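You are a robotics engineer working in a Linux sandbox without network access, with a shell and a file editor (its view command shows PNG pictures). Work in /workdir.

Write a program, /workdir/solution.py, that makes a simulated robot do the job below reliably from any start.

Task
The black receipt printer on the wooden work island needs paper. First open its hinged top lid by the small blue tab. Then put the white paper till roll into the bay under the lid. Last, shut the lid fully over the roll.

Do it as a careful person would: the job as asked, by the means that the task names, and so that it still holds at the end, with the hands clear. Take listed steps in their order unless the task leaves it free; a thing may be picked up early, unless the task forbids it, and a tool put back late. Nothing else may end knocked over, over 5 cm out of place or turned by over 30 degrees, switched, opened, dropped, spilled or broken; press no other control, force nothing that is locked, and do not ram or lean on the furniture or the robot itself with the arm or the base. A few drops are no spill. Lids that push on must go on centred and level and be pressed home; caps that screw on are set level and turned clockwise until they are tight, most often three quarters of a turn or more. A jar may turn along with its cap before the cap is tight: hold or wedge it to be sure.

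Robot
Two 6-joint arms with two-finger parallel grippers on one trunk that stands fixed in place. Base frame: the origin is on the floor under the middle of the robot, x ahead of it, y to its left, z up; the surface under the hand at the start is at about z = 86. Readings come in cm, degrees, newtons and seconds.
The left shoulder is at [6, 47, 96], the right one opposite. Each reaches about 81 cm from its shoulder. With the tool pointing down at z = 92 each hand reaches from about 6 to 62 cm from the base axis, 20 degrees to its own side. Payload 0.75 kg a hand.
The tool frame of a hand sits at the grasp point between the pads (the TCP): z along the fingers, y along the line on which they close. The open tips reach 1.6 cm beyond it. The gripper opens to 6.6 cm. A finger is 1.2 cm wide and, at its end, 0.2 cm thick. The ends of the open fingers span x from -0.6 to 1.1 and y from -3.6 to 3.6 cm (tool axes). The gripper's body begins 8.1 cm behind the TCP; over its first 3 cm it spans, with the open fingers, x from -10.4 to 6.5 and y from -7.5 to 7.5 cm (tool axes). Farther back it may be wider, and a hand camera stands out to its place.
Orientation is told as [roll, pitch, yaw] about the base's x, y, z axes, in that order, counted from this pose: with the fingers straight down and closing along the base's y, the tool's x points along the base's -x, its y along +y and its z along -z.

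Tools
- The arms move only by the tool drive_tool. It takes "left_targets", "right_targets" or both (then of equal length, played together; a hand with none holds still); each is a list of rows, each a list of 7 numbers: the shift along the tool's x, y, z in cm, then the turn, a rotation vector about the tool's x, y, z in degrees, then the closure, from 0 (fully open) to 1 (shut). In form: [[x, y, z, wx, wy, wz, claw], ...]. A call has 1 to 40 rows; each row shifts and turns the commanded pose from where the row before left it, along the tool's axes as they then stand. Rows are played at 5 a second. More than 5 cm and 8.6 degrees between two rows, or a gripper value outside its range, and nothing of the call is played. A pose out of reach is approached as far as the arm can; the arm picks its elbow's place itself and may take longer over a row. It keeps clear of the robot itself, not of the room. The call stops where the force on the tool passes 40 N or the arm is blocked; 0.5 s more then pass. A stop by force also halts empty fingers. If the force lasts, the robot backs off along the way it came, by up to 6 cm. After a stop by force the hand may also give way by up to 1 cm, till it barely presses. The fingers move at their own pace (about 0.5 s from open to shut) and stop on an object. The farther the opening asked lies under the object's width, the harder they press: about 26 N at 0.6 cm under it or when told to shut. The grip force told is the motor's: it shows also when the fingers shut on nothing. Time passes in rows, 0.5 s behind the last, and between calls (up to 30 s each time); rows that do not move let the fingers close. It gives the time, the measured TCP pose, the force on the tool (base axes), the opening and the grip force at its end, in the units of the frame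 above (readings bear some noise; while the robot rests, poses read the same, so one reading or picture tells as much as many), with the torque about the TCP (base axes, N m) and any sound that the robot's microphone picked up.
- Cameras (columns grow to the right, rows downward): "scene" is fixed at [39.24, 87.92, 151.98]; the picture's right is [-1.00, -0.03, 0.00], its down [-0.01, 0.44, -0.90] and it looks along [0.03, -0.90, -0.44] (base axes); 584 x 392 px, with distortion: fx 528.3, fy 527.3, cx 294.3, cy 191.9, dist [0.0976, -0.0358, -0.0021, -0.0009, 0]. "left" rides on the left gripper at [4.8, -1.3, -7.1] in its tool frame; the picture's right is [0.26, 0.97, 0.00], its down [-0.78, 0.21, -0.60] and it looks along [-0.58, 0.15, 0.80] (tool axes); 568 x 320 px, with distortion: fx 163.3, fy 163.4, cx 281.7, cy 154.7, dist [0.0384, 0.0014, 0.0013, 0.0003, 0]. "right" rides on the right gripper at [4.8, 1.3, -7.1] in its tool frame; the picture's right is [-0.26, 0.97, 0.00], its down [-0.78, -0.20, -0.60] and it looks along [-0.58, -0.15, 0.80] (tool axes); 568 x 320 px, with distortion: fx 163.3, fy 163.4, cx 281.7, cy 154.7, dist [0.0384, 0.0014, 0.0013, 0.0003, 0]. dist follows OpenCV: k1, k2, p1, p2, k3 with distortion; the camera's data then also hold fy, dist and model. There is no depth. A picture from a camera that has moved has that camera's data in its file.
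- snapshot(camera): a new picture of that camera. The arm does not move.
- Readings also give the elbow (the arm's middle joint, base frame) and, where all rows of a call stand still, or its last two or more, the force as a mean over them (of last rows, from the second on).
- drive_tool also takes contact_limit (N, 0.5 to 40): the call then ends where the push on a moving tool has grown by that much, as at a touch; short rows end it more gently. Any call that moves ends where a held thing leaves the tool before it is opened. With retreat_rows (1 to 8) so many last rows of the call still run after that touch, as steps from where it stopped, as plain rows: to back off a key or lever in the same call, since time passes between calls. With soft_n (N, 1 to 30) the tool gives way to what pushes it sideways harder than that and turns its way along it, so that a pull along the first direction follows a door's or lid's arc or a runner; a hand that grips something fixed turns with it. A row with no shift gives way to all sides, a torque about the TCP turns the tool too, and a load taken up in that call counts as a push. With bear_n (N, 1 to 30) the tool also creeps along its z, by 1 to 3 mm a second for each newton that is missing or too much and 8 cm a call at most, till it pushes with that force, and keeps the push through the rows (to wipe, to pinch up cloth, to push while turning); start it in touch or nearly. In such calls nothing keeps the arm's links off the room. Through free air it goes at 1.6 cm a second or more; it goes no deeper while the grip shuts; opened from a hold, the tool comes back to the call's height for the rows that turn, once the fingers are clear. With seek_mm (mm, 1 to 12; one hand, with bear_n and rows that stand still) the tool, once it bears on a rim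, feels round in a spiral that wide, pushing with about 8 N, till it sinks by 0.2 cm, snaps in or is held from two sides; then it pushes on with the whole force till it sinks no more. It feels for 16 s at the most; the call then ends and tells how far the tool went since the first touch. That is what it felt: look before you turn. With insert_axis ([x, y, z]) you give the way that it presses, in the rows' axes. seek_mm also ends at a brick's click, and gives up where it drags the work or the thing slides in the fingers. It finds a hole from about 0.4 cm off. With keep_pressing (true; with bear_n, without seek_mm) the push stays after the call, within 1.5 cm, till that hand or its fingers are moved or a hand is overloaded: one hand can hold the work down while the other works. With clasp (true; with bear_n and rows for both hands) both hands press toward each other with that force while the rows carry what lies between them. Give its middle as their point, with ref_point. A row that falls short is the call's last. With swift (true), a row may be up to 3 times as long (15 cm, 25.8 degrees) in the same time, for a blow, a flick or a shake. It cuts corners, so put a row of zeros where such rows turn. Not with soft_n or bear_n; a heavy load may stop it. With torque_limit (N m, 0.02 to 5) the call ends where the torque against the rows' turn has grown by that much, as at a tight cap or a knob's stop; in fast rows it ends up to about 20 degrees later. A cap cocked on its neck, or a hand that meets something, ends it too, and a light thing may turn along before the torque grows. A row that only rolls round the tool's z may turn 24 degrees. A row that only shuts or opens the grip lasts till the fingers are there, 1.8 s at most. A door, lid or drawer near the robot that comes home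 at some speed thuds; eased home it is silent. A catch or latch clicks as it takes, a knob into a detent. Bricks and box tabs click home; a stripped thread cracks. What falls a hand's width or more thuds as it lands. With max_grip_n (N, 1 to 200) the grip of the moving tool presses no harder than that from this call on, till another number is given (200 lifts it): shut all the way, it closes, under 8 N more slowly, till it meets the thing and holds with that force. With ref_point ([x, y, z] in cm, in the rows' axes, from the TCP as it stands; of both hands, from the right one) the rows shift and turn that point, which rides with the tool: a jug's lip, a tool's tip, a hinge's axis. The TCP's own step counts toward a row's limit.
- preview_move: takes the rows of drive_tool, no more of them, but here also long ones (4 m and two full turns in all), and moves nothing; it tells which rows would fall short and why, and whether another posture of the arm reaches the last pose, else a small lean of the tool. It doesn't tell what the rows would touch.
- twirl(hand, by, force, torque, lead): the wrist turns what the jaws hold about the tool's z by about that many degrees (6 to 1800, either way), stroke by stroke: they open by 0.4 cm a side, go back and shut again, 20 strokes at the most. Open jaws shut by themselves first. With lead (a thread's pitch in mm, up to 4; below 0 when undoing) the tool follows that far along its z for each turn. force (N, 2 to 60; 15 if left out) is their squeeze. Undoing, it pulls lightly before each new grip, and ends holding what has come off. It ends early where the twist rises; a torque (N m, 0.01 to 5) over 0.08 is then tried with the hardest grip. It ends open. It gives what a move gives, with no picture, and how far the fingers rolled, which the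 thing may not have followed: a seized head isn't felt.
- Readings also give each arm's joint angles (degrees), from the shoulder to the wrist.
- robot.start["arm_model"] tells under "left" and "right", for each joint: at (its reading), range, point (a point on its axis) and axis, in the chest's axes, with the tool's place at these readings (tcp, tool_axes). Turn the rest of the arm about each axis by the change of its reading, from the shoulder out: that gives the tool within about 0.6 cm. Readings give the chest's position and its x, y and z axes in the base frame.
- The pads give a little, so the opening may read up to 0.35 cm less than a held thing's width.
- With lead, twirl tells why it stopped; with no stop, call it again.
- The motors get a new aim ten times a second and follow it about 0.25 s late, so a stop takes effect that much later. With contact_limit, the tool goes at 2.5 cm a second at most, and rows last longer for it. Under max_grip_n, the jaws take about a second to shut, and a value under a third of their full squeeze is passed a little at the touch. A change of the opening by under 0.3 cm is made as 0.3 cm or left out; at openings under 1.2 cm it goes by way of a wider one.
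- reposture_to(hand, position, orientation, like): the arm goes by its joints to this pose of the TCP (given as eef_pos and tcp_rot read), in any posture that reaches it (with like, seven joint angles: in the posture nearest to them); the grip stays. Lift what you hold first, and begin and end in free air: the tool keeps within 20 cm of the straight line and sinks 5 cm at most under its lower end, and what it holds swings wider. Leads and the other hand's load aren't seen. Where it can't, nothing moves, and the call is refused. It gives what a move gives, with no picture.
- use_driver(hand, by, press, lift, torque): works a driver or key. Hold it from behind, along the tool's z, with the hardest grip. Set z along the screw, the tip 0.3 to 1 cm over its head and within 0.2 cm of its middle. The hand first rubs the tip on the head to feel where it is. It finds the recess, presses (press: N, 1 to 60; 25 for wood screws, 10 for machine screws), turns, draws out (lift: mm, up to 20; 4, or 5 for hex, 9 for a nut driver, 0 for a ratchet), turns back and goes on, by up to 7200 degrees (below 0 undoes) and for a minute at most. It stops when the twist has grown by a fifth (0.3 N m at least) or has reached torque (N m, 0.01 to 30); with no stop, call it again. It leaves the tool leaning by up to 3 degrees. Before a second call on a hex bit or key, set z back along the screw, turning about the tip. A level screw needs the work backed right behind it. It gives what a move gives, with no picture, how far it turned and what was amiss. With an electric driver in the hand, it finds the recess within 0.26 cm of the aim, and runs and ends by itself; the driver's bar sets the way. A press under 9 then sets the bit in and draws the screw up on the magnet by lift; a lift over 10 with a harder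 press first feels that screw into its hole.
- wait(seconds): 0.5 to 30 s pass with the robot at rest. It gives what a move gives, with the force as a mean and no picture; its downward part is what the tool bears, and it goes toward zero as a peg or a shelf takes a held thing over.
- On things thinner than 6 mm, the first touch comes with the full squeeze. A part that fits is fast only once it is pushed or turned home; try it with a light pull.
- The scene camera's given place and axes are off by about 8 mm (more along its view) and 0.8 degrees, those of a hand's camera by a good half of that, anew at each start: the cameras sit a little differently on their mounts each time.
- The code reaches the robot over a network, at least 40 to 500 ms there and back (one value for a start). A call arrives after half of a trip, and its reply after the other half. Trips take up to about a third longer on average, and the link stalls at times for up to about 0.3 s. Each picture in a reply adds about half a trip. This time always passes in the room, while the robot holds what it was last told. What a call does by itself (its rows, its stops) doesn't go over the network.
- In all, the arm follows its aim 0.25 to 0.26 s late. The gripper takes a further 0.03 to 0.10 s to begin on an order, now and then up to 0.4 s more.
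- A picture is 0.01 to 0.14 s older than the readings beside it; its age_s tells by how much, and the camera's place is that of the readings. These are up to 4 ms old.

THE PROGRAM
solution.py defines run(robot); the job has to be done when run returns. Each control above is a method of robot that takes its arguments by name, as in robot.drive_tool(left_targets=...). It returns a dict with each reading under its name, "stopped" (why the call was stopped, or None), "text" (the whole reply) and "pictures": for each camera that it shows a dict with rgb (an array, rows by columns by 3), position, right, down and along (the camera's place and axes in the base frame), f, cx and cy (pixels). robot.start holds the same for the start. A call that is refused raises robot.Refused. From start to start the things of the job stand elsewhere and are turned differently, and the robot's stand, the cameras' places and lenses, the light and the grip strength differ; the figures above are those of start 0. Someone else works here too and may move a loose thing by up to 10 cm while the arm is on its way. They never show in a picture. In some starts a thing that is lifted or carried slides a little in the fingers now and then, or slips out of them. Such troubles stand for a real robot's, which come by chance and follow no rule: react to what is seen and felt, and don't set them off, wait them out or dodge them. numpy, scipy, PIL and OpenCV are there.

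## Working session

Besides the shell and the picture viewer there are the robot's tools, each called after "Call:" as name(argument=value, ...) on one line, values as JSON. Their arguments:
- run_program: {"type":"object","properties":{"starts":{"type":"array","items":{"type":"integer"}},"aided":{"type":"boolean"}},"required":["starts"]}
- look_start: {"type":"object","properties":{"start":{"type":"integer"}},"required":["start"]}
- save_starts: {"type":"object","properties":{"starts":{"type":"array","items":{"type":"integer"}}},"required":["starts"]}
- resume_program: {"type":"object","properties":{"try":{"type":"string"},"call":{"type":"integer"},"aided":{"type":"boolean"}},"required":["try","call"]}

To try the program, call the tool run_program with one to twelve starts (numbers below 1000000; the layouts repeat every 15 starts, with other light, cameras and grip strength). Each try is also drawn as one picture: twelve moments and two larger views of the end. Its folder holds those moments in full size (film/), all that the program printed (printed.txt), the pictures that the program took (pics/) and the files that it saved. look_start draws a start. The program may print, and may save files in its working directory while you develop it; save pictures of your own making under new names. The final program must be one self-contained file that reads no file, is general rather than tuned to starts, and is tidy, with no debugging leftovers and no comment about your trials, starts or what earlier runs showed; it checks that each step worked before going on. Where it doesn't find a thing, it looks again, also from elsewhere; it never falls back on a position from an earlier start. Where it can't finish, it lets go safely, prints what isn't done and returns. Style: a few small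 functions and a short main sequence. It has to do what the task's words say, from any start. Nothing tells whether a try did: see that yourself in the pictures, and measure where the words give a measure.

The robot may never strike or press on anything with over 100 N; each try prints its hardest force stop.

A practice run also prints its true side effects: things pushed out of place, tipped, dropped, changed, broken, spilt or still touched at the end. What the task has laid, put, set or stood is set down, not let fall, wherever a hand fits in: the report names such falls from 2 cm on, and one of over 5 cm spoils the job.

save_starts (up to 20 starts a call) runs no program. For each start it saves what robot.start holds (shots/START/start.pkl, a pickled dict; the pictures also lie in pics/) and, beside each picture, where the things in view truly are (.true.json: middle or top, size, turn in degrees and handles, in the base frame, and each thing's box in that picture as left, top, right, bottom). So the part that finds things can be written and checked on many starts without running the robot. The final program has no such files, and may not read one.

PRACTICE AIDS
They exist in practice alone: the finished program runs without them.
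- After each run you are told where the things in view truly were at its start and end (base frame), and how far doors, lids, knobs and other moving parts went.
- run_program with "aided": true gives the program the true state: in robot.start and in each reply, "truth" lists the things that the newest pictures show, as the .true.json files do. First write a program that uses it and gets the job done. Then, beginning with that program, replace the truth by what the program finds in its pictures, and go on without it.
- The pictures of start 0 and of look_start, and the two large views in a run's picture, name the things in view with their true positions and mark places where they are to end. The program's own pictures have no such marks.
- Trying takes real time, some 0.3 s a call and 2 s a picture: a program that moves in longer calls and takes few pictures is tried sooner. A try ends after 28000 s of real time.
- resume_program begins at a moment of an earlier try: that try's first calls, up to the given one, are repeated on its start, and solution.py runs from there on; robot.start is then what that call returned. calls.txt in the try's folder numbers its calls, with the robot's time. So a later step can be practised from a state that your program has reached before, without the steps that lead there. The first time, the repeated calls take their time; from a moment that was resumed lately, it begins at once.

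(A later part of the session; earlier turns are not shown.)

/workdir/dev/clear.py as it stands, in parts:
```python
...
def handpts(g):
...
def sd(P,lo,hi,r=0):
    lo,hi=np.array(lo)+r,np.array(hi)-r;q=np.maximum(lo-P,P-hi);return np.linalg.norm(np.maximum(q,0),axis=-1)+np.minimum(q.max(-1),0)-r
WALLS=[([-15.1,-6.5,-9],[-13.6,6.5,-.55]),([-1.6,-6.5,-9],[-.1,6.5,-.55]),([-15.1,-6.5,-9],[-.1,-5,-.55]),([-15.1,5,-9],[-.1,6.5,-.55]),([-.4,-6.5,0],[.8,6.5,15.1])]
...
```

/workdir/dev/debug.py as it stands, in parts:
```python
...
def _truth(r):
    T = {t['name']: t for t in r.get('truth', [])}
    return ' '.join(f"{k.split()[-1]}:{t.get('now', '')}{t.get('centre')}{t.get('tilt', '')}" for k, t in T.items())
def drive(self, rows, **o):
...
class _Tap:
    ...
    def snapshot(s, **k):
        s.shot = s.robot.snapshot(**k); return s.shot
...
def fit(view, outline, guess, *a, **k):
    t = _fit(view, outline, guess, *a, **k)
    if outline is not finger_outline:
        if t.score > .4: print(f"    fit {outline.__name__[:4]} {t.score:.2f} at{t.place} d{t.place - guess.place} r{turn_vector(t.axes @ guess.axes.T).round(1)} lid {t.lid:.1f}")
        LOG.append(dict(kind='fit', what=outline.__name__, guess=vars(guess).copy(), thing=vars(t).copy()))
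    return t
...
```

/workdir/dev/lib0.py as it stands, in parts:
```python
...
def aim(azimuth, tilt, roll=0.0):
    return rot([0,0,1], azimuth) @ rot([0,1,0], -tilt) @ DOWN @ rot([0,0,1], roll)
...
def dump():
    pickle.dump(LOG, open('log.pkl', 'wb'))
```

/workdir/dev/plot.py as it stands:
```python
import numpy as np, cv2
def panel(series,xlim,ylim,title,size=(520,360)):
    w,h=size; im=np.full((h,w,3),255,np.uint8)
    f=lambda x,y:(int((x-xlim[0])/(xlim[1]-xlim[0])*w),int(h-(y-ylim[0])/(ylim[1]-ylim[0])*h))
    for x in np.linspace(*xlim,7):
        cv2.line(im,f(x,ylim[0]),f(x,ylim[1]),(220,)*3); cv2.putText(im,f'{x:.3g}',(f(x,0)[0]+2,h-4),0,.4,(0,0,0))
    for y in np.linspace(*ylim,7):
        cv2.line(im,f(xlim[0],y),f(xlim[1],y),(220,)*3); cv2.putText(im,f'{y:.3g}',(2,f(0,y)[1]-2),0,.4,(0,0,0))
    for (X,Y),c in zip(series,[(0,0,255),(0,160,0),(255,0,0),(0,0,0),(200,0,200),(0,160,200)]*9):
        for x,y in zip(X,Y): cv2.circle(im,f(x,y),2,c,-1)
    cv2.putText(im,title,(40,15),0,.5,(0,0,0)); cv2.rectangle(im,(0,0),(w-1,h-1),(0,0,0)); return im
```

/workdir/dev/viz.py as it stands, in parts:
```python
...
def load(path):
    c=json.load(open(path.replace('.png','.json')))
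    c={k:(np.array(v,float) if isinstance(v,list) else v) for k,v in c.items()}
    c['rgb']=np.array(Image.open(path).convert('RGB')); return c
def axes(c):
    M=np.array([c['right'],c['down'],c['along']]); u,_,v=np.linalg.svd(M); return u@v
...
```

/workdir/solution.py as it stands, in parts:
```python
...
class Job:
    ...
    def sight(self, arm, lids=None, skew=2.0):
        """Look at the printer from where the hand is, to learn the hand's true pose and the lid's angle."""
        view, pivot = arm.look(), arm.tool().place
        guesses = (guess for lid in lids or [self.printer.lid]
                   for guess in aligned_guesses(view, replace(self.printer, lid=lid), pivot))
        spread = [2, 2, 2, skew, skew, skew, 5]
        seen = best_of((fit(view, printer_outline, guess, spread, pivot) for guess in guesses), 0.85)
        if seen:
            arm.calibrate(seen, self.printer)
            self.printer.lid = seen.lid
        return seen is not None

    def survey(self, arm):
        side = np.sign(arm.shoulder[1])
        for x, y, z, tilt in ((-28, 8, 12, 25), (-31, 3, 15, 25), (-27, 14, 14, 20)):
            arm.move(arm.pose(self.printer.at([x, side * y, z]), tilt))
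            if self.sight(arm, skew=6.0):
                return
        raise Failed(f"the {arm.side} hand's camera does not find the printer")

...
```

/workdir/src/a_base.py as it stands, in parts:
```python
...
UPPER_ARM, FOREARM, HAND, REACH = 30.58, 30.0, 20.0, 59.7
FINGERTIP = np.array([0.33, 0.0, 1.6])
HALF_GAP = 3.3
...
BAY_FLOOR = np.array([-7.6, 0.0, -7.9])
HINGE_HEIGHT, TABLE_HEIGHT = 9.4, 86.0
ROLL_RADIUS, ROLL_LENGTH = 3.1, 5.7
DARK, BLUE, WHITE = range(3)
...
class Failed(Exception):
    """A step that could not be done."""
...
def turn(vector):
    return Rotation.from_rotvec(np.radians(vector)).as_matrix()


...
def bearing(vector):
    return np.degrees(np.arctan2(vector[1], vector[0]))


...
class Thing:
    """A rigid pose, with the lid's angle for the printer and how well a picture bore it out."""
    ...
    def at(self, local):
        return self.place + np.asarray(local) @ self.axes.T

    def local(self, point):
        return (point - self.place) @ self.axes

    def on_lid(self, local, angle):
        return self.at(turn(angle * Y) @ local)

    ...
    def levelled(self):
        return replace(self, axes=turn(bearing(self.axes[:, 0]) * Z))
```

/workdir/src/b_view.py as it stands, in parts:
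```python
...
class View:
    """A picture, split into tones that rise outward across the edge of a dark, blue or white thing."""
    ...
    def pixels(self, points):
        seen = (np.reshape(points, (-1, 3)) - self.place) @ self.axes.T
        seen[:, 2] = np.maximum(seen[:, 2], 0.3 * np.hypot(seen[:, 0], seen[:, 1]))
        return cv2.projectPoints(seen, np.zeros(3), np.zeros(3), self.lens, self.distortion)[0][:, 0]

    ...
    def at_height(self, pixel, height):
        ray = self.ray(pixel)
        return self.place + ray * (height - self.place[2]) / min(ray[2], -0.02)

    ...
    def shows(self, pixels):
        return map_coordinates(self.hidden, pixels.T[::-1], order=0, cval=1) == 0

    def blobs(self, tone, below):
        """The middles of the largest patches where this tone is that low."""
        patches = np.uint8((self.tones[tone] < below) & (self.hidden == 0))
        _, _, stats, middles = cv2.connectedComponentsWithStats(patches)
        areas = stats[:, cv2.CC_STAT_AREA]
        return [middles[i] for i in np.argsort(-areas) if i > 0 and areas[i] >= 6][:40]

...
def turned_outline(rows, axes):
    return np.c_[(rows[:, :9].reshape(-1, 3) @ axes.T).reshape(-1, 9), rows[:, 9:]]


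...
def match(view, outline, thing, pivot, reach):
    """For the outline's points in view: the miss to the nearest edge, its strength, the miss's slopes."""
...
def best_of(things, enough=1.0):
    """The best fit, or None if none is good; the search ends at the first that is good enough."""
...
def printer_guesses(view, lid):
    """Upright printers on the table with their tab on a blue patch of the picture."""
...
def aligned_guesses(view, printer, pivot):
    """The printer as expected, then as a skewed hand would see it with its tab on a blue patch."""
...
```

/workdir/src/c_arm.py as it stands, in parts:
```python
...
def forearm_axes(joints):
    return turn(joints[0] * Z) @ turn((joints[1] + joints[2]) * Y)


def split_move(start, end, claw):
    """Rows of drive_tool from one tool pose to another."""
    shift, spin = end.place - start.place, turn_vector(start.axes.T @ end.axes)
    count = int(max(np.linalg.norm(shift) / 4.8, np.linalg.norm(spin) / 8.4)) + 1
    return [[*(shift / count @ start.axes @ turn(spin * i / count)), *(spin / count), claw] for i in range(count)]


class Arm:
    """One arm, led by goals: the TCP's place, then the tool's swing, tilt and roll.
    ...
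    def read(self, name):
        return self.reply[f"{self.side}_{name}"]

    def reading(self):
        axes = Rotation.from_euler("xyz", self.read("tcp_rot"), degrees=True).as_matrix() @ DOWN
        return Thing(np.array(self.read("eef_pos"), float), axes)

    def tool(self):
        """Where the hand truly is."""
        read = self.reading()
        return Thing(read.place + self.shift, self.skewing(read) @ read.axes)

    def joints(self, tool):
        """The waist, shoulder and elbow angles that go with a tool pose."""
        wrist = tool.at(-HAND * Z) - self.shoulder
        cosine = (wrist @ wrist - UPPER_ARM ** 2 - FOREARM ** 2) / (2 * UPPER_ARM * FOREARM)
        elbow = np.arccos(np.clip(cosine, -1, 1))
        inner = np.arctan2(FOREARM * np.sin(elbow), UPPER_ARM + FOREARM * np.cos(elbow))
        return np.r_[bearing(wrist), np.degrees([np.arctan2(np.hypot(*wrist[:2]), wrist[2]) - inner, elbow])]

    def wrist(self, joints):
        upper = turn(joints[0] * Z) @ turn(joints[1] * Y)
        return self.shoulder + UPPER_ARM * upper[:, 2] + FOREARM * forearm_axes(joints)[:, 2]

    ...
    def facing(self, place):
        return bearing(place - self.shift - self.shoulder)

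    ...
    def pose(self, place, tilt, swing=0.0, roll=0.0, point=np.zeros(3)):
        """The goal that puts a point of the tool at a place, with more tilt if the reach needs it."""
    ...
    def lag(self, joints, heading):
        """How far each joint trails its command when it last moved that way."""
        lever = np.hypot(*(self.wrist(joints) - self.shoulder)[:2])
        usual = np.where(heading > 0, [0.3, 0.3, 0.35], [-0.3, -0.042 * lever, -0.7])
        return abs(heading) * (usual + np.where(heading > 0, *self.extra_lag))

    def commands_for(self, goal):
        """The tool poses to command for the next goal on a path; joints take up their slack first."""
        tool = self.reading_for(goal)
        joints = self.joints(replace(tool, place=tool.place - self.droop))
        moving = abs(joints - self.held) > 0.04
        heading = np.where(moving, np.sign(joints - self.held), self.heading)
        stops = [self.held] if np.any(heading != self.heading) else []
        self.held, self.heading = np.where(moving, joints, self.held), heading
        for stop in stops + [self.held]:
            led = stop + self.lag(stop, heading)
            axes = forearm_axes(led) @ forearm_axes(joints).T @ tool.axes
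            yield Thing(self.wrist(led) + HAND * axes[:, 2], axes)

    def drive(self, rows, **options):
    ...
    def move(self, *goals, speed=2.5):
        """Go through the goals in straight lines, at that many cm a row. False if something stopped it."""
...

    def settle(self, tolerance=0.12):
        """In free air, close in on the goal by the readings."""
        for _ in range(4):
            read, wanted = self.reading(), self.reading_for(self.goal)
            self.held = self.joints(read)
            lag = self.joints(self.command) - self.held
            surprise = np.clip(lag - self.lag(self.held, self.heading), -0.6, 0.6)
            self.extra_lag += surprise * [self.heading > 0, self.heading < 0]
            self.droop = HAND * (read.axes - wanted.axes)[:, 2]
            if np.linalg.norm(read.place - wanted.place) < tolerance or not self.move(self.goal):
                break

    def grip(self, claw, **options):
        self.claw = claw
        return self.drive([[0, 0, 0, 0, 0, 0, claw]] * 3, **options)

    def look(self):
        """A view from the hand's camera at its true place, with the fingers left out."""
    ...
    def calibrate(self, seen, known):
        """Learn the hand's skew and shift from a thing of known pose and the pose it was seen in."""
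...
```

View /workdir/runs/010_start13/film.png

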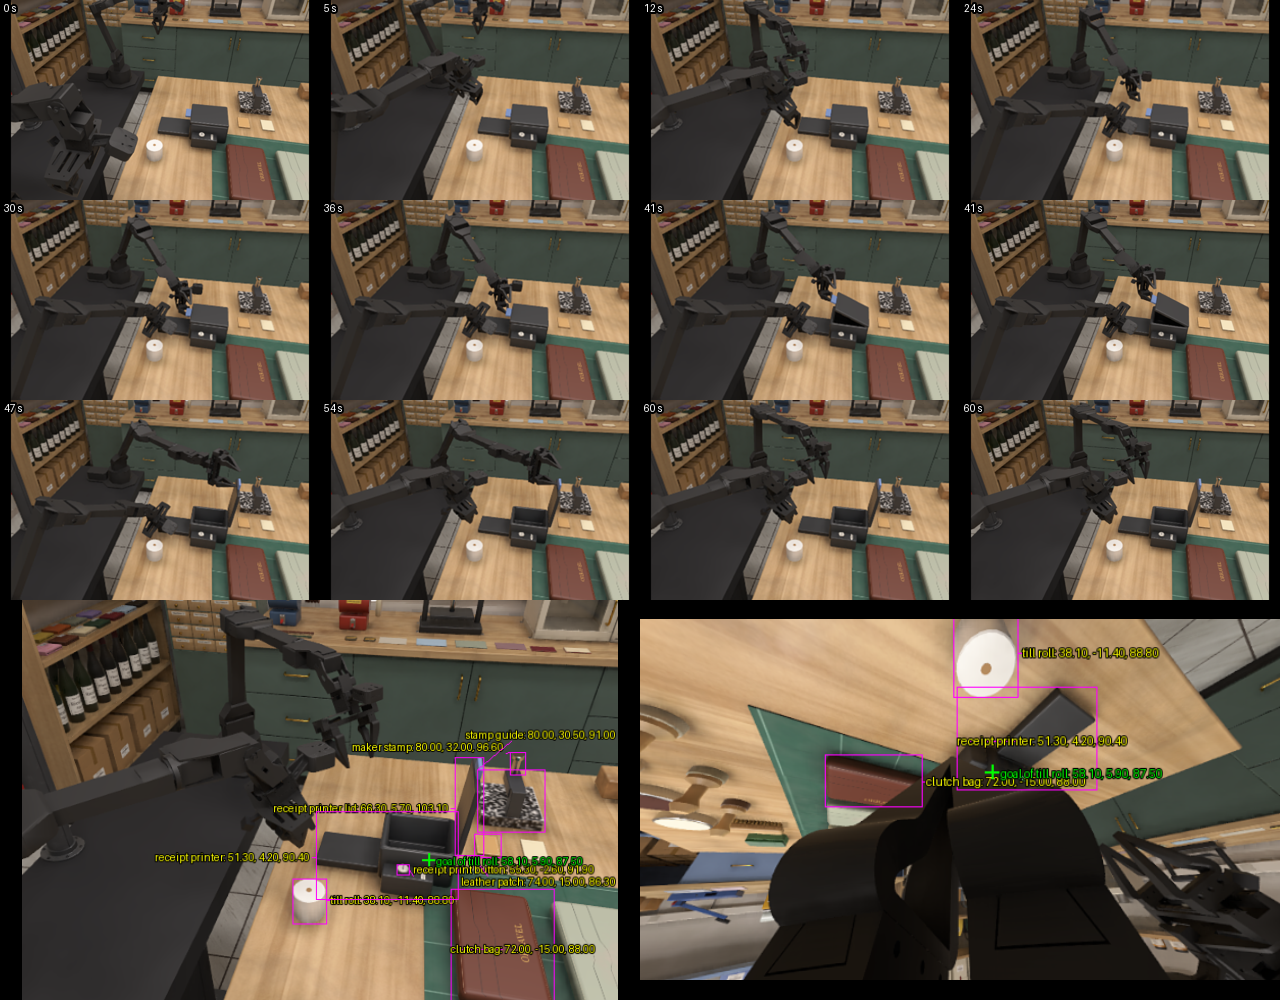

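```bash
cd /workdir; cat > dev/env.py <<'E'
import sys,time,json,pickle,glob; sys.path.insert(0,'/workdir/dev')
from PIL import Image
exec(''.join(open(f'/workdir/src/{f}.py').read() for f in ('a_base','b_view','c_arm')))
np.set_printoptions(precision=2, suppress=True, linewidth=200)
def logs(run): return pickle.load(open(glob.glob(f'/workdir/runs/{run}*')[0]+'/log.pkl','rb'))
def looks(run):
    out=[]
    for l in logs(run):
        if l['kind']=='look':
            pic=l['r']['pictures'][l['side']]
            v=View(pic); v.place,v.axes=l['place'],l['axes']; v.hidden=np.unpackbits(l['hidden'])[:v.hidden.size].reshape(v.hidden.shape)
            v.raw=pic['rgb']; v.side=l['side']; v.fits=[]; v.tool=l.get('tool') and Thing(*l['tool']); v.truth={t['name']:t for t in l['r'].get('truth',[])}; out.append(v)
        elif l['kind']=='fit' and out: out[-1].fits.append((l['what'],Thing(**l['guess']),Thing(**l['thing'])))
    return out
def overlay(v,items,s=2,base=None):
    im=cv2.resize((255*(v.raw/255)**.65).astype(np.uint8) if base is None else base,None,fx=s,fy=s,interpolation=cv2.INTER_CUBIC)
    for outline,t in items:
        rows=turned_outline(outline(t.local(v.place),t.lid),t.axes); rows[:,:3]+=t.place
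        if not len(rows): continue
        px=v.pixels(rows[:,:3]); px=px[v.shows(px)]
        miss,st,_=match(v,outline,t,t.place,3)
        if len(miss)!=len(px): miss=st=np.zeros(len(px))
        for u,m,g in zip(px,miss,st):
            cv2.circle(im,tuple(np.int32(((u+.5)*s-.5)*16)),22,(0,255,0) if abs(m)<1.5 and g>15 else (255,0,0) if g>15 else (255,0,255),-1,cv2.LINE_AA,4)
    return im
def sheet(ims,cols=2,out='/workdir/tmp/m.png'):
    h=max(i.shape[0] for i in ims); w=max(i.shape[1] for i in ims); rows=-(-len(ims)//cols)
    S=np.zeros((h*rows,w*cols,3),np.uint8)
    for k,i in enumerate(ims): S[h*(k//cols):h*(k//cols)+i.shape[0],w*(k%cols):w*(k%cols)+i.shape[1]]=i
    Image.fromarray(S).save(out)
class Fake:
    def __init__(s): s.start=pickle.load(open('/workdir/shots/1/start.pkl','rb'))
E
cat > dev/t1.py <<'E'
from env import *
V=[v for v in looks('010_start13') if v.fits]
sheet([overlay(v,[(printer_outline,max((f[2] for f in v.fits),key=lambda t:t.score))],1.6) for v in V])
for s in range(8):
    f=Fake(); f.start=pickle.load(open(f'/workdir/shots/{s}/start.pkl','rb')); a=Arm(f,'left'); r=a.reading(); v=View(f.start['pictures']['left'])
    print(r.local(v.place),(v.axes@r.axes).round(4).ravel()*100)
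A={s:Arm(Fake(),s) for s in('left','right')}
for l in logs('010_start13'):
    if l['kind']=='drive':
        a=A[l['side']]; a.reply=l['r']; qc=a.joints(Thing(*l['cmd'])); qm=a.joints(a.reading()); ja=np.array(a.read('joint angles'))
        print(l['side'][0],l['r']['t'],'cmd',qc,'meas',qm,'lag',qc-qm,'ja',ja[[0,1,3]], ja[[0,1,3]]*[-1,1,1]-qm)
E
cd dev; python3 t1.py
```

```text
[ 4.77 -1.3  -7.08] [ 25.53  96.69   0.1  -77.59  20.55 -59.65 -57.7   15.15  80.26]
[ 4.85 -1.31 -7.1 ] [ 25.46  96.7    0.07 -77.52  20.46 -59.76 -57.81  15.16  80.18]
[ 4.75 -1.25 -7.1 ] [ 25.62  96.66  -0.08 -77.58  20.52 -59.67 -57.67  15.35  80.24]
[ 4.75 -1.25 -7.09] [ 25.45  96.71   0.01 -77.6   20.42 -59.67 -57.71  15.18  80.24]
[ 4.77 -1.25 -7.1 ] [ 25.54  96.68  -0.06 -77.64  20.48 -59.6  -57.61  15.27  80.3 ]
[ 4.84 -1.23 -7.09] [ 25.7   96.64   0.06 -77.56  20.66 -59.65 -57.65  15.28  80.26]
[ 4.75 -1.27 -7.1 ] [ 25.62  96.66   0.04 -77.5   20.56 -59.76 -57.77  15.28  80.18]
[ 4.76 -1.26 -7.11] [ 25.65  96.66   0.14 -77.43  20.63 -59.82 -57.85  15.23  80.13]
r 5.1 cmd [57.9  29.91 54.9 ] meas [57.99 29.95 55.38] lag [-0.09 -0.04 -0.48] ja [58.  18.8 66.6] [-115.99  -11.15   11.22]
r 7.8 cmd [47.02  9.65 78.85] meas [47.36 11.46 78.5 ] lag [-0.34 -1.81  0.35] ja [47.4  0.2 89.7] [-94.76 -11.26  11.2 ]
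l 11.8 cmd [-49.36   9.85  81.78] meas [-49.31   9.39  82.51] lag [-0.04  0.47 -0.73] ja [49.3 -1.8 93.7] [  0.01 -11.19  11.19]
l 17.5 cmd [-26.71  26.66 114.24] meas [-26.89  25.97 114.73] lag [ 0.18  0.69 -0.49] ja [ 26.9  14.8 125.9] [ -0.01 -11.17  11.17]
r 22.3 cmd [56.92 40.95 72.96] meas [56.98 40.92 72.53] lag [-0.06  0.03  0.44] ja [57.  29.7 83.8] [-113.98  -11.22   11.27]
r 24.5 cmd [56.57 46.45 75.07] meas [56.84 42.84 74.17] lag [-0.27  3.6   0.9 ] ja [56.8 31.7 85.4] [-113.64  -11.14   11.23]
l 26.0 cmd [-29.44  33.58 107.52] meas [-29.28  33.02 108.1 ] lag [-0.17  0.56 -0.57] ja [ 29.2  21.8 119.2] [  0.08 -11.22  11.1 ]
l 28.2 cmd [-32.91  41.11  93.71] meas [-32.69  40.68  94.33] lag [-0.21  0.43 -0.62] ja [ 32.7  29.5 105.5] [ -0.01 -11.18  11.17]
l 29.2 cmd [-33.    38.55  93.62] meas [-32.74  40.73  93.9 ] lag [-0.25 -2.18 -0.28] ja [ 32.8  29.5 105.1] [ -0.06 -11.23  11.2 ]
l 30.2 cmd [-32.32  38.14  94.4 ] meas [-32.14  40.25  93.89] lag [-0.18 -2.11  0.51] ja [ 32.2  29.1 105.1] [ -0.06 -11.15  11.21]
l 31.2 cmd [-33.05  40.78  94.79] meas [-32.83  40.38  94.52] lag [-0.22  0.4   0.27] ja [ 32.8  29.2 105.7] [  0.03 -11.18  11.18]
l 32.2 cmd [-32.93  38.15  93.91] meas [-32.89  39.96  94.54] lag [-0.03 -1.81 -0.63] ja [ 32.9  28.8 105.7] [ -0.01 -11.16  11.16]
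l 33.6 cmd [-32.93  36.35  93.64] meas [-32.92  38.28  94.28] lag [-0.01 -1.93 -0.63] ja [ 32.9  27.1 105.5] [  0.02 -11.18  11.22]
l 35.0 cmd [-32.88  34.38  93.02] meas [-32.97  37.57  93.92] lag [ 0.09 -3.19 -0.9 ] ja [ 32.9  26.4 105. ] [  0.07 -11.17  11.08]
l 36.1 cmd [-32.84  33.24  92.34] meas [-32.93  37.23  93.43] lag [ 0.1  -3.99 -1.09] ja [ 32.9  26.1 104.5] [  0.03 -11.13  11.07]
l 37.4 cmd [-32.7   32.25  91.44] meas [-32.84  37.28  92.64] lag [ 0.13 -5.03 -1.2 ] ja [ 32.8  26.1 103.8] [  0.04 -11.18  11.16]
l 38.6 cmd [-32.56  31.43  90.34] meas [-32.72  37.24  91.42] lag [ 0.17 -5.82 -1.08] ja [ 32.7  26.  102.7] [  0.02 -11.24  11.28]
l 40.0 cmd [-32.76  30.55  89.4 ] meas [-32.61  32.76  89.83] lag [-0.15 -2.21 -0.43] ja [ 32.6  21.5 101. ] [  0.01 -11.26  11.17]
l 41.2 cmd [-33.26  29.64  88.59] meas [-33.26  31.83  89.04] lag [ 0.   -2.18 -0.45] ja [ 33.3  20.7 100.2] [ -0.04 -11.13  11.16]
l 47.0 cmd [-34.06  46.64  46.22] meas [-34.3   46.59  46.5 ] lag [ 0.24  0.05 -0.28] ja [34.3 35.4 57.6] [  0.   -11.19  11.1 ]
l 48.2 cmd [-33.51  43.66  46.83] meas [-34.07  46.59  46.46] lag [ 0.56 -2.93  0.37] ja [34.1 35.4 57.5] [ -0.03 -11.19  11.04]
l 49.0 cmd [-33.22  43.3   46.92] meas [-33.97  46.34  46.5 ] lag [ 0.75 -3.04  0.42] ja [33.9 35.2 57.6] [  0.07 -11.14  11.1 ]
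r 54.2 cmd [47.02  9.65 78.85] meas [47.32 11.29 78.66] lag [-0.31 -1.64  0.19] ja [47.3  0.1 89.9] [-94.62 -11.19  11.24]
l 60.2 cmd [-40.53  20.02  71.17] meas [-40.61  19.73  71.53] lag [ 0.07  0.29 -0.37] ja [40.6  8.6 82.7] [  0.01 -11.13  11.17]
```

View /workdir/tmp/m.png

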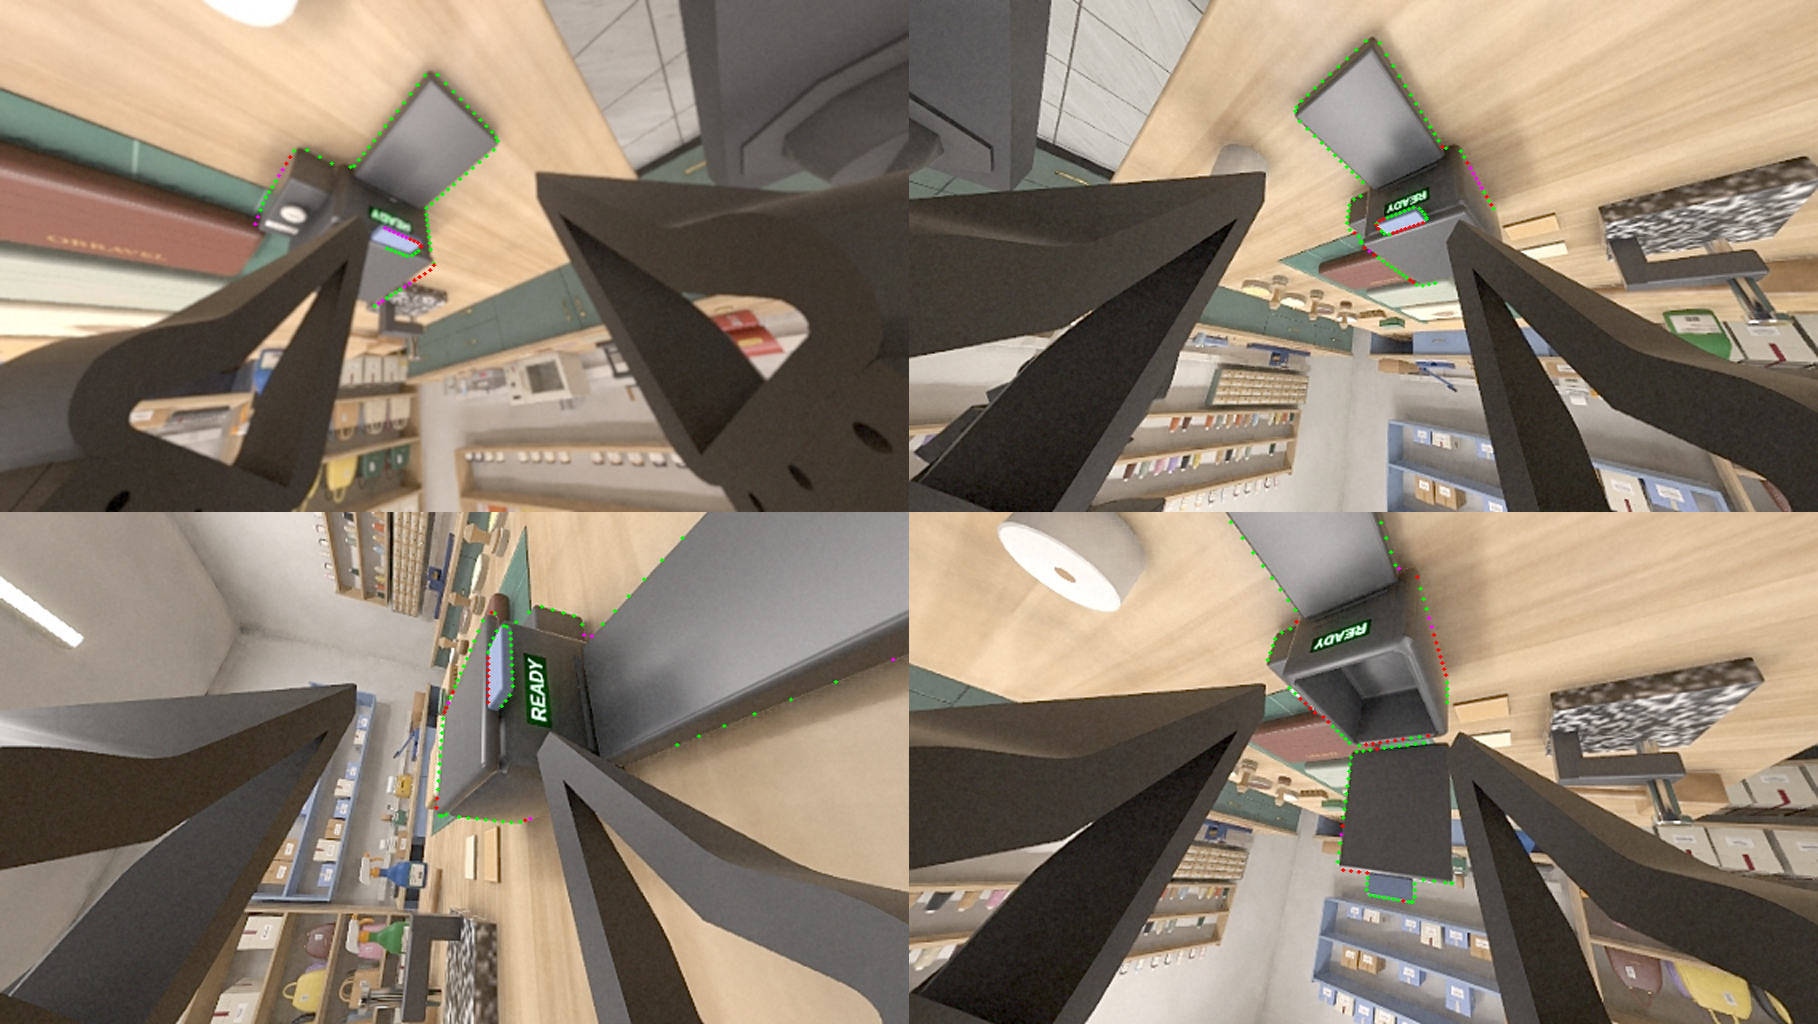

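```bash
cd /workdir; cat > dev/e6.py <<'E'
import pickle
def run(robot):
    out=[]
    for side,place,tilt in (('left',[57,8,106],35),('right',[45,-20,104],20)):
        a=Arm(robot,side); a.move(a.pose(np.array(place,float),tilt))
        q0=a.joints(a.command); R0=forearm_axes(q0).T@a.command.axes; q=q0.copy()
        def to(q1,n,hold=0):
            nonlocal q
            rows=[]
            for s in np.linspace(0,1,n+1)[1:]:
                qq=q+s*(q1-q); ax=forearm_axes(qq)@R0; c=Thing(a.wrist(qq)+HAND*ax[:,2],ax); rows+=split_move(a.command,c,0); a.command=c
            a.drive(rows+[[0]*7]*hold); q=q1
            ja=np.array(a.read('joint angles')); m=a.joints(a.reading())
            out.append((side,n,hold,q.copy(),m,ja))
        for n,k,step in ((3,9,np.array([.18,.5,.25])),(1,4,np.array([.45,1.2,.6])),(5,4,np.array([.45,1.2,.6]))):
            for sg in (-1,1):
                for i in range(k): to(q+sg*step*[1,1,-1],n)
                to(q,1,4)
        a.move(a.home)
    pickle.dump(out,open('log.pkl','wb'))
E
cat src/a_base.py src/b_view.py src/c_arm.py dev/e6.py > solution.py
```

```text
(no output)
```

Call:
run_program(starts=[13,2], aided=true)

```text
start 13: the program ran to its end; ended at 119 s after 84 calls; force stops 0; side effects: none; picture: runs/011_start13/film.png
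truly, at the start (base frame, cm): receipt printer lid middle [57.6, 5.9, 95.5], turned to -0.0 degrees (shut 0.0, open 95.0); till roll middle [38.1, -11.4, 88.8], turned 3.0 degrees
truly, at the end (base frame, cm): receipt printer lid middle [57.6, 5.9, 95.5], turned to -0.0 degrees (shut 0.0, open 95.0); till roll middle [38.1, -11.4, 88.8], turned 3.0 degrees
truly, parts that move: receipt printer lid turns from 0 (shut) to 95 (open) degrees: -0 at the start, -0 to -0 on the way, -0 at the end; receipt print button slides from 0 (shut) to 3 (open) mm: -0 at the start, -0 to -0 on the way, -0 at the end; maker stamp slides from 0 (shut) to 16 (open) mm: -0 at the start, -0 to -0 on the way, -0 at the end

start 2: the program ran to its end; ended at 126 s after 84 calls; force stops 0; side effects: none; picture: runs/011_start2/film.png
truly, at the start (base frame, cm): receipt printer lid middle [57.6, 5.9, 95.5], turned to -0.0 degrees (shut 0.0, open 95.0); till roll middle [51.4, -23.6, 88.8], turned 62.0 degrees
truly, at the end (base frame, cm): receipt printer lid middle [57.6, 5.9, 95.5], turned to -0.0 degrees (shut 0.0, open 95.0); till roll middle [51.4, -23.6, 88.8], turned 62.0 degrees
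truly, parts that move: receipt printer lid turns from 0 (shut) to 95 (open) degrees: -0 at the start, -0 to -0 on the way, -0 at the end; maker stamp slides from 0 (shut) to 16 (open) mm: -0 at the start, -0 to -0 on the way, -0 at the end
```

```bash
cd /workdir/dev; cat > t2.py <<'E'
from env import *
from plot import panel
ims=[]
for run in ('011_start13','011_start2'):
    L=logs(run)
    for side in('left','right'):
        R=[l for l in L if l[0]==side]
        for j in range(3):
            c=np.array([l[3][j] for l in R]); m=np.array([l[5][[0,1,3][j]] for l in R])*(-1 if j==0 and side=='left' else 1); m+=np.median([l[4][j] for l in R]-m); c0=c[-1]
            sc=[1,3,1.5][j]
            i=np.arange(len(R))
            im=panel([(i,c-m),(i,(c-c0)/2+(sc/2 if j<2 else -sc/2)),(i,(m-c0)/2+(sc/2 if j<2 else -sc/2))],(0,42),(-sc,sc),f'{run} {side} j{j} blue=lag',(520,260)); ims.append(im)
sheet(ims,3)
E
python3 t2.py
```

```text
(no output)
```

View /workdir/tmp/m.png

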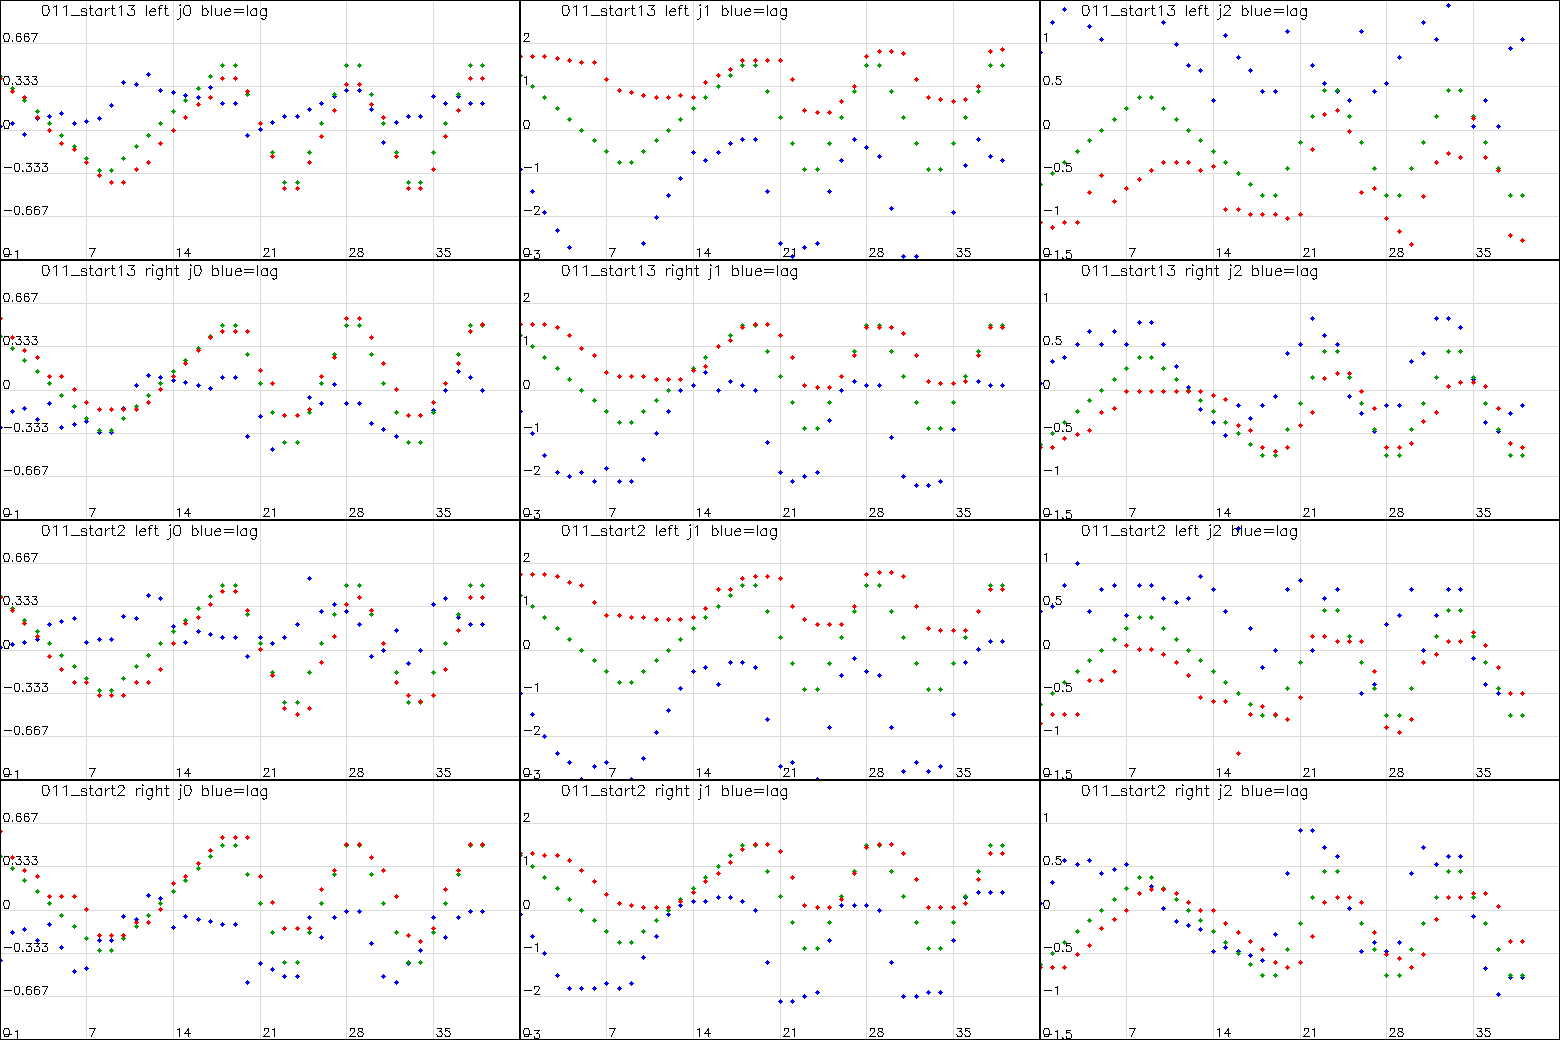

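```bash
cd /workdir; cat > dev/ins.py <<'E'
from clear import *
HP=handpts(3.3)
def clr(H,az,x,y,depth=1.7,drop=0,past=.3,reach=59.7):
    C=np.array([x,y,-7.9+5.7-depth+drop])
    for tilt in np.arange(20,60,.5):
        R=aim(az,tilt); tip=C+past*np.array([np.cos(np.radians(az)),np.sin(np.radians(az)),0])
        if np.linalg.norm(tip+H-R@[.33,0,21.6]-[6,47,96])<reach: break
    Q=(HP-[.33,0,1.6])@R.T+tip
    return min(min(sd(Q,*w).min() for w in WALLS),min(6-abs(x+7.6),5-abs(y))-3.1),tilt
Hs=[[65.4,.9,95.4],[70.4,5.9,95.4],[70.4,10.9,95.4],[65.4,5.9,95.4],[65.4,10.9,95.4],[65.4,15.9,95.4]]
for az,x,y in[(-45,-7,-1.3),(-50,-7,-1.3),(-55,-7,-1.3),(-55,-7,-1.0),(-60,-7,-1.0),(-50,-7.4,-1.3),(-50,-6.6,-1.3),(-55,-6.6,-1.2)]:
    print(az,x,y,' | '.join('%.2f %.2f t%.0f'%(clr(np.array(H),az,x,y)[0],*clr(np.array(H),az,x,y,drop=1)) for H in Hs))
for H in Hs:
    print(H,max((round(clr(np.array(H),az,x,y)[0],2),clr(np.array(H),az,x,y)[1],az,x,y) for az in range(-70,-19,5) for x in(-8,-7.5,-7,-6.5) for y in(-1.5,-1.2,-.9)))
E
cd dev; python3 ins.py
```

```text
-45 -7 -1.3 -0.18 0.29 t38 | -0.36 0.11 t40 | 0.07 0.52 t32 | 0.26 0.41 t29 | -0.44 -0.28 t22 | -0.52 -0.52 t20
-50 -7 -1.3 -0.30 0.37 t38 | -0.65 0.12 t41 | 0.17 0.60 t34 | 0.35 0.60 t30 | -0.10 0.05 t22 | -0.24 -0.24 t20
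-55 -7 -1.3 -0.38 0.38 t39 | -0.67 -0.13 t42 | 0.06 0.60 t34 | 0.34 0.60 t30 | 0.28 0.41 t22 | 0.09 0.09 t20
-55 -7 -1.0 -0.30 0.24 t38 | -0.68 -0.05 t42 | 0.01 0.58 t34 | 0.25 0.90 t30 | 0.22 0.35 t22 | 0.09 0.09 t20
-60 -7 -1.0 -0.46 0.34 t40 | -0.58 -0.30 t44 | -0.02 0.60 t36 | 0.32 0.90 t30 | 0.23 0.27 t22 | 0.05 0.05 t20
-50 -7.4 -1.3 -0.27 0.27 t38 | -0.63 0.10 t40 | -0.05 0.55 t32 | 0.18 0.60 t28 | 0.16 0.30 t21 | 0.16 0.16 t20
-50 -6.6 -1.3 -0.46 0.30 t39 | -0.61 -0.05 t42 | 0.10 0.60 t34 | 0.32 0.60 t30 | -0.35 -0.28 t22 | -0.56 -0.56 t20
-55 -6.6 -1.2 -0.36 0.33 t40 | -0.52 -0.22 t43 | -0.02 0.60 t36 | 0.35 0.70 t31 | 0.01 0.08 t23 | -0.31 -0.31 t20
[65.4, 0.9, 95.4] (np.float64(-0.19), np.float64(36.5), -40, -7.5, -1.5)
[70.4, 5.9, 95.4] (np.float64(-0.21), np.float64(37.5), -25, -8, -1.2)
[70.4, 10.9, 95.4] (np.float64(0.2), np.float64(32.0), -45, -7, -1.5)
[65.4, 5.9, 95.4] (0.4, np.float64(32.0), -60, -6.5, -1.5)
[65.4, 10.9, 95.4] (np.float64(0.52), np.float64(20.0), -55, -7.5, -0.9)
[65.4, 15.9, 95.4] (np.float64(0.52), np.float64(20.0), -55, -7.5, -0.9)
```

```bash
cd /workdir; python3 - <<'E'
s=open('src/c_arm.py').read()
s=s.replace("usual = np.where(heading > 0, [0.3, 0.3, 0.35], [-0.3, -0.042 * lever, -0.7])","usual = np.where(heading > 0, [0.12, 1.4 - 0.028 * lever, 0.45], [-0.12, -0.047 * lever, -0.5])")
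s=s.replace('''        moving = abs(joints - self.held) > 0.04
        heading = np.where(moving, np.sign(joints - self.held), self.heading)
''','''        change = joints - self.held
        moving = (change * self.heading > 0) | (abs(change) > [0.07, 0.12, 0.2])
        heading = np.where(moving, np.sign(change), self.heading)
''')
s=s.replace("def settle(self, tolerance=0.12):","def settle(self, tolerance=0.18):")
s=s.replace("self.extra_lag += surprise *","self.extra_lag += 0.8 * surprise *")
open('src/c_arm.py','w').write(s)
s=open('src/b_view.py').read()
s+='''def roll_guesses(view, table):
    """Rolls standing on the table under the white patches of the picture."""
    places = []
    for pixel in (pixel for level in (-190, -150, -110) for pixel in view.blobs(WHITE, level)[:8]):
        place = view.at_height(pixel, table + ROLL_LENGTH) - ROLL_LENGTH / 2 * Z
        if 20 < place[0] < 75 and abs(place[1]) < 60 and all(np.linalg.norm(place - p) > 0.7 for p in places):
            places.append(place)
            yield Thing(place, np.eye(3))


'''
open('src/b_view.py','w').write(s)
E
cat > src/d_job.py <<'E'
# ---------------------------------------------------------------- the job

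class Job:
    def __init__(self, robot):
        self.robot = robot
        self.left, self.right = Arm(robot, "left"), Arm(robot, "right")
        self.printer = None

    @property
    def table(self):
        return self.printer.place[2] - HINGE_HEIGHT

    def scene(self):
        return View(self.robot.snapshot(camera="scene")["pictures"]["scene"])

    def find_printer(self):
        view = View(self.robot.start["pictures"]["scene"])
        spread = [3, 3, 1, 1, 1, 15, 0]
        found = best_of((fit(view, printer_outline, guess, spread) for guess in printer_guesses(view, 0.0)), 0.8)
        self.printer = found.levelled()

    def sight(self, arm, lids=None, skew=2.0):
        """Look at the printer from where the hand is, to learn the hand's true pose and the lid's angle."""
        view, pivot = arm.look(), arm.tool().place
        guesses = (guess for lid in lids or [self.printer.lid]
                   for guess in aligned_guesses(view, replace(self.printer, lid=lid), pivot))
        spread = [2, 2, 2, skew, skew, skew, 5]
        seen = best_of((fit(view, printer_outline, guess, spread, pivot) for guess in guesses), 0.85)
        if seen:
            arm.calibrate(seen, self.printer)
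            self.printer.lid = seen.lid
        return seen is not None

    def survey(self, arm):
        side = np.sign(arm.shoulder[1])
        for x, y, z, tilt in ((-22, 4, 10, 20), (-28, 8, 12, 25), (-27, 14, 14, 20)):
            arm.move(arm.pose(self.printer.at([x, side * y, z]), tilt))
            if self.sight(arm, skew=6.0):
                return
        raise Failed(f"the {arm.side} hand's camera does not find the printer")

    def park(self, arm):
        arm.move(arm.pose(self.printer.at([-28, 32 * np.sign(arm.shoulder[1]), 14]), 15))

    def open_lid(self):
        left, right, printer = self.left, self.right, self.printer
        pad = FINGERTIP + HALF_GAP * Y

        def fork(local, swing=-20.0):
            return left.pose(printer.at(local), 85, swing, -90, pad)

        def tray(height):
            return right.pose(printer.at([-25, -3, -7.1 + height]), 32, 0, 90, FINGERTIP)

        def arc(angle):
            return fork(turn(angle * Y) @ [-15.9, -0.4, -0.1], -20 + 20 * np.clip((angle - 20) / 50, 0, 1))

        self.survey(right)
        self.park(right)
        self.survey(left)
        left.move(left.pose(printer.at([-22, 12, 6]), 85, 0, -90, pad), fork([-20, 7, 1]))
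        self.sight(left)
        right.claw = 1.0
        right.move(tray(12), tray(3))
        right.move(tray(-2.2), speed=0.8)
        left.move(fork([-18.8, 5, -1.5]), speed=1.5)
        left.settle(0.3)
        left.move(fork([-15.9, -0.4, -1.5]), speed=0.8)
        left.settle(0.35)
        left.look()
        for a in (6, 10, 14, 18, 22, 26):
            left.move(arc(a), speed=0.5)
        left.move(*map(arc, range(30, 90, 6)), arc(90), speed=1.0)
        left.move(left.pose(printer.at([-10, 7, 16]), 85, 0, -90, pad))
        right.move(tray(14))
        right.claw = 0.0
        self.park(right)
        left.move(left.pose(printer.at([-16, 4, 8]), 28))
        self.sight(left, [91])
        self.scene()
        self.park(left)

    def see_roll(self, view, expected=None):
        guesses = ([expected] if expected else []) + list(roll_guesses(view, self.table))
        return best_of((fit(view, roll_outline, guess, [2, 2, 0.7, 0, 0, 0, 0]) for guess in guesses), 0.85)

    def grasp(self, arm, roll, tilt, depth, past):
        def goal(back, up=0.0):
            ahead = turn(arm.facing(roll.place) * Z) @ X
            place = roll.place + (past - back) * ahead + (ROLL_LENGTH / 2 - depth + up) * Z
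            return arm.pose(place, tilt, point=FINGERTIP)

        arm.claw = 0.0
        arm.move(goal(4, 11))
        roll = self.see_roll(arm.look(), roll)
        arm.move(goal(4, 5))
        roll = self.see_roll(arm.look(), roll)
        arm.move(goal(4), speed=1.2)
        arm.settle()
        roll = self.see_roll(arm.look(), roll) or roll
        arm.move(goal(3))
        arm.settle()
        arm.move(goal(0), speed=0.5)
        arm.settle(0.3)
        arm.look()
        arm.grip(1.0)
        return roll

    def lower(self, arm, goal):
        arm.move(goal + [0, 0, 1.0, 0, 0, 0], speed=0.8)
        arm.move(goal - [0, 0, 0.3, 0, 0, 0], speed=0.3)
        arm.grip(0.0)

    def load_roll(self):
        left, right, printer = self.left, self.right, self.printer
        roll = self.see_roll(self.scene())
        up = np.r_[Z, 0, 0, 0]
        if True:
            roll = self.grasp(right, roll, 20, 3.0, 0.6)
            hold = right.tool().local(roll.place)
            spot = np.r_[printer.at([-24, -11.5, 0])[:2], roll.place[2]]
            right.move(right.goal + 1.2 * up, speed=0.6)
            right.look()
            right.move(right.pose(spot + 1.2 * Z, 20, point=hold), speed=1.2)
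            self.lower(right, right.pose(spot, 20, point=hold))
            right.move(right.goal + 9 * up, speed=1.0)
            roll = self.see_roll(right.look(), Thing(spot, np.eye(3)))
            self.park(right)
        seat = printer.at([-7.2, -1.3, BAY_FLOOR[2] + ROLL_LENGTH / 2])
        swing = bearing(printer.axes[:, 0]) - 52 - left.facing(seat)
        tilt = left.pose(seat + 1.15 * Z, 26, swing, point=FINGERTIP - 0.3 * X)[4]
        left.move(left.pose(seat + 13 * Z, tilt, swing, point=FINGERTIP))
        self.sight(left)
        left.move(left.pose(printer.at([-21.5, -1.3, 5]), tilt, point=FINGERTIP))
        self.sight(left)
        roll = self.grasp(left, roll, tilt, 1.7, 0.3)
        hold = left.tool().local(roll.place)
        left.move(left.goal + 3.5 * up, speed=0.8)
        left.move(left.pose(printer.at([-21.5, -1.3, 3.6]), tilt, swing, point=hold), speed=1.2)
        left.look()
        left.move(left.pose(seat + 8.6 * Z, tilt, swing, point=hold), speed=1.2)
        left.settle()
        left.look()
        left.move(left.pose(seat + 4.0 * Z, tilt, swing, point=hold), speed=0.8)
        left.settle()
        left.look()
        self.lower(left, left.pose(seat, tilt, swing, point=hold))
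        left.look()
        left.move(*(left.pose(seat + h * Z, tilt, swing, point=hold) for h in (4, 9, 14)), speed=1.0)
        self.sight(left)

    def shut_lid(self):
        left, printer = self.left, self.printer
        pad = FINGERTIP + HALF_GAP * Y

        def hook(angle, y, lift):
            place = printer.on_lid([-10.5, y, lift], angle)
            return left.pose(place, 85, bearing(printer.axes[:, 0]) - 55 - left.facing(place), 0, pad)

        def push(angle, lift):
            share = angle / 50
            place = printer.on_lid([-13.8 + 1.3 * share, 1.5 + 1.5 * share, lift], angle)
            return left.pose(place, 35 + 20 * share, -15 * share, 0, FINGERTIP)

        lid = printer.lid
        left.move(left.pose(printer.at([-11, 11, 12]), 50), hook(lid, 12.5, -2.3))
        left.settle(0.3)
        left.look()
        left.move(hook(lid, 4.6, 3.2), speed=1.0)
        left.move(*(hook(angle, 4.6, 2.1) for angle in np.linspace(lid - 5, 48, 6)), speed=1.0)
        left.move(hook(48, 4.6, 3.0), hook(48, 12, 0.0), speed=1.5)
        self.scene()
        left.claw = 1.0
        left.move(left.pose(printer.on_lid([-12.5, 12, 6], 50), 60, -15, 0, FINGERTIP), push(50, 5))
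        left.move(*(push(angle, 1.2) for angle in range(50, -1, -10)), speed=1.0)
        for lift in np.arange(0.5, -5, -0.7):
            if not left.move(push(0, lift), speed=0.35) or "click" in left.reply["text"]:
                break
        left.move(push(0, 6))
        left.claw = 0.0
        self.survey(left)
        self.park(left)


def run(robot):
    job = Job(robot)
    job.find_printer()
    job.open_lid()
    job.load_roll()
    job.shut_lid()
E
python3 - <<'E'
s=open('/workdir/dev/debug.py').read()
s=s.replace("for k, t in T.items())","for k, t in T.items() if k in ('till roll', 'receipt printer lid'))")
open('/workdir/dev/debug.py','w').write(s)
E
cat > build.sh <<'E'
#!/bin/sh
cd /workdir; cat src/a_base.py src/b_view.py src/c_arm.py src/d_job.py $@ > solution.py; python3 -m py_compile solution.py; rm -rf __pycache__
E
chmod +x build.sh; ./build.sh dev/debug.py
```

```text
(no output)
```

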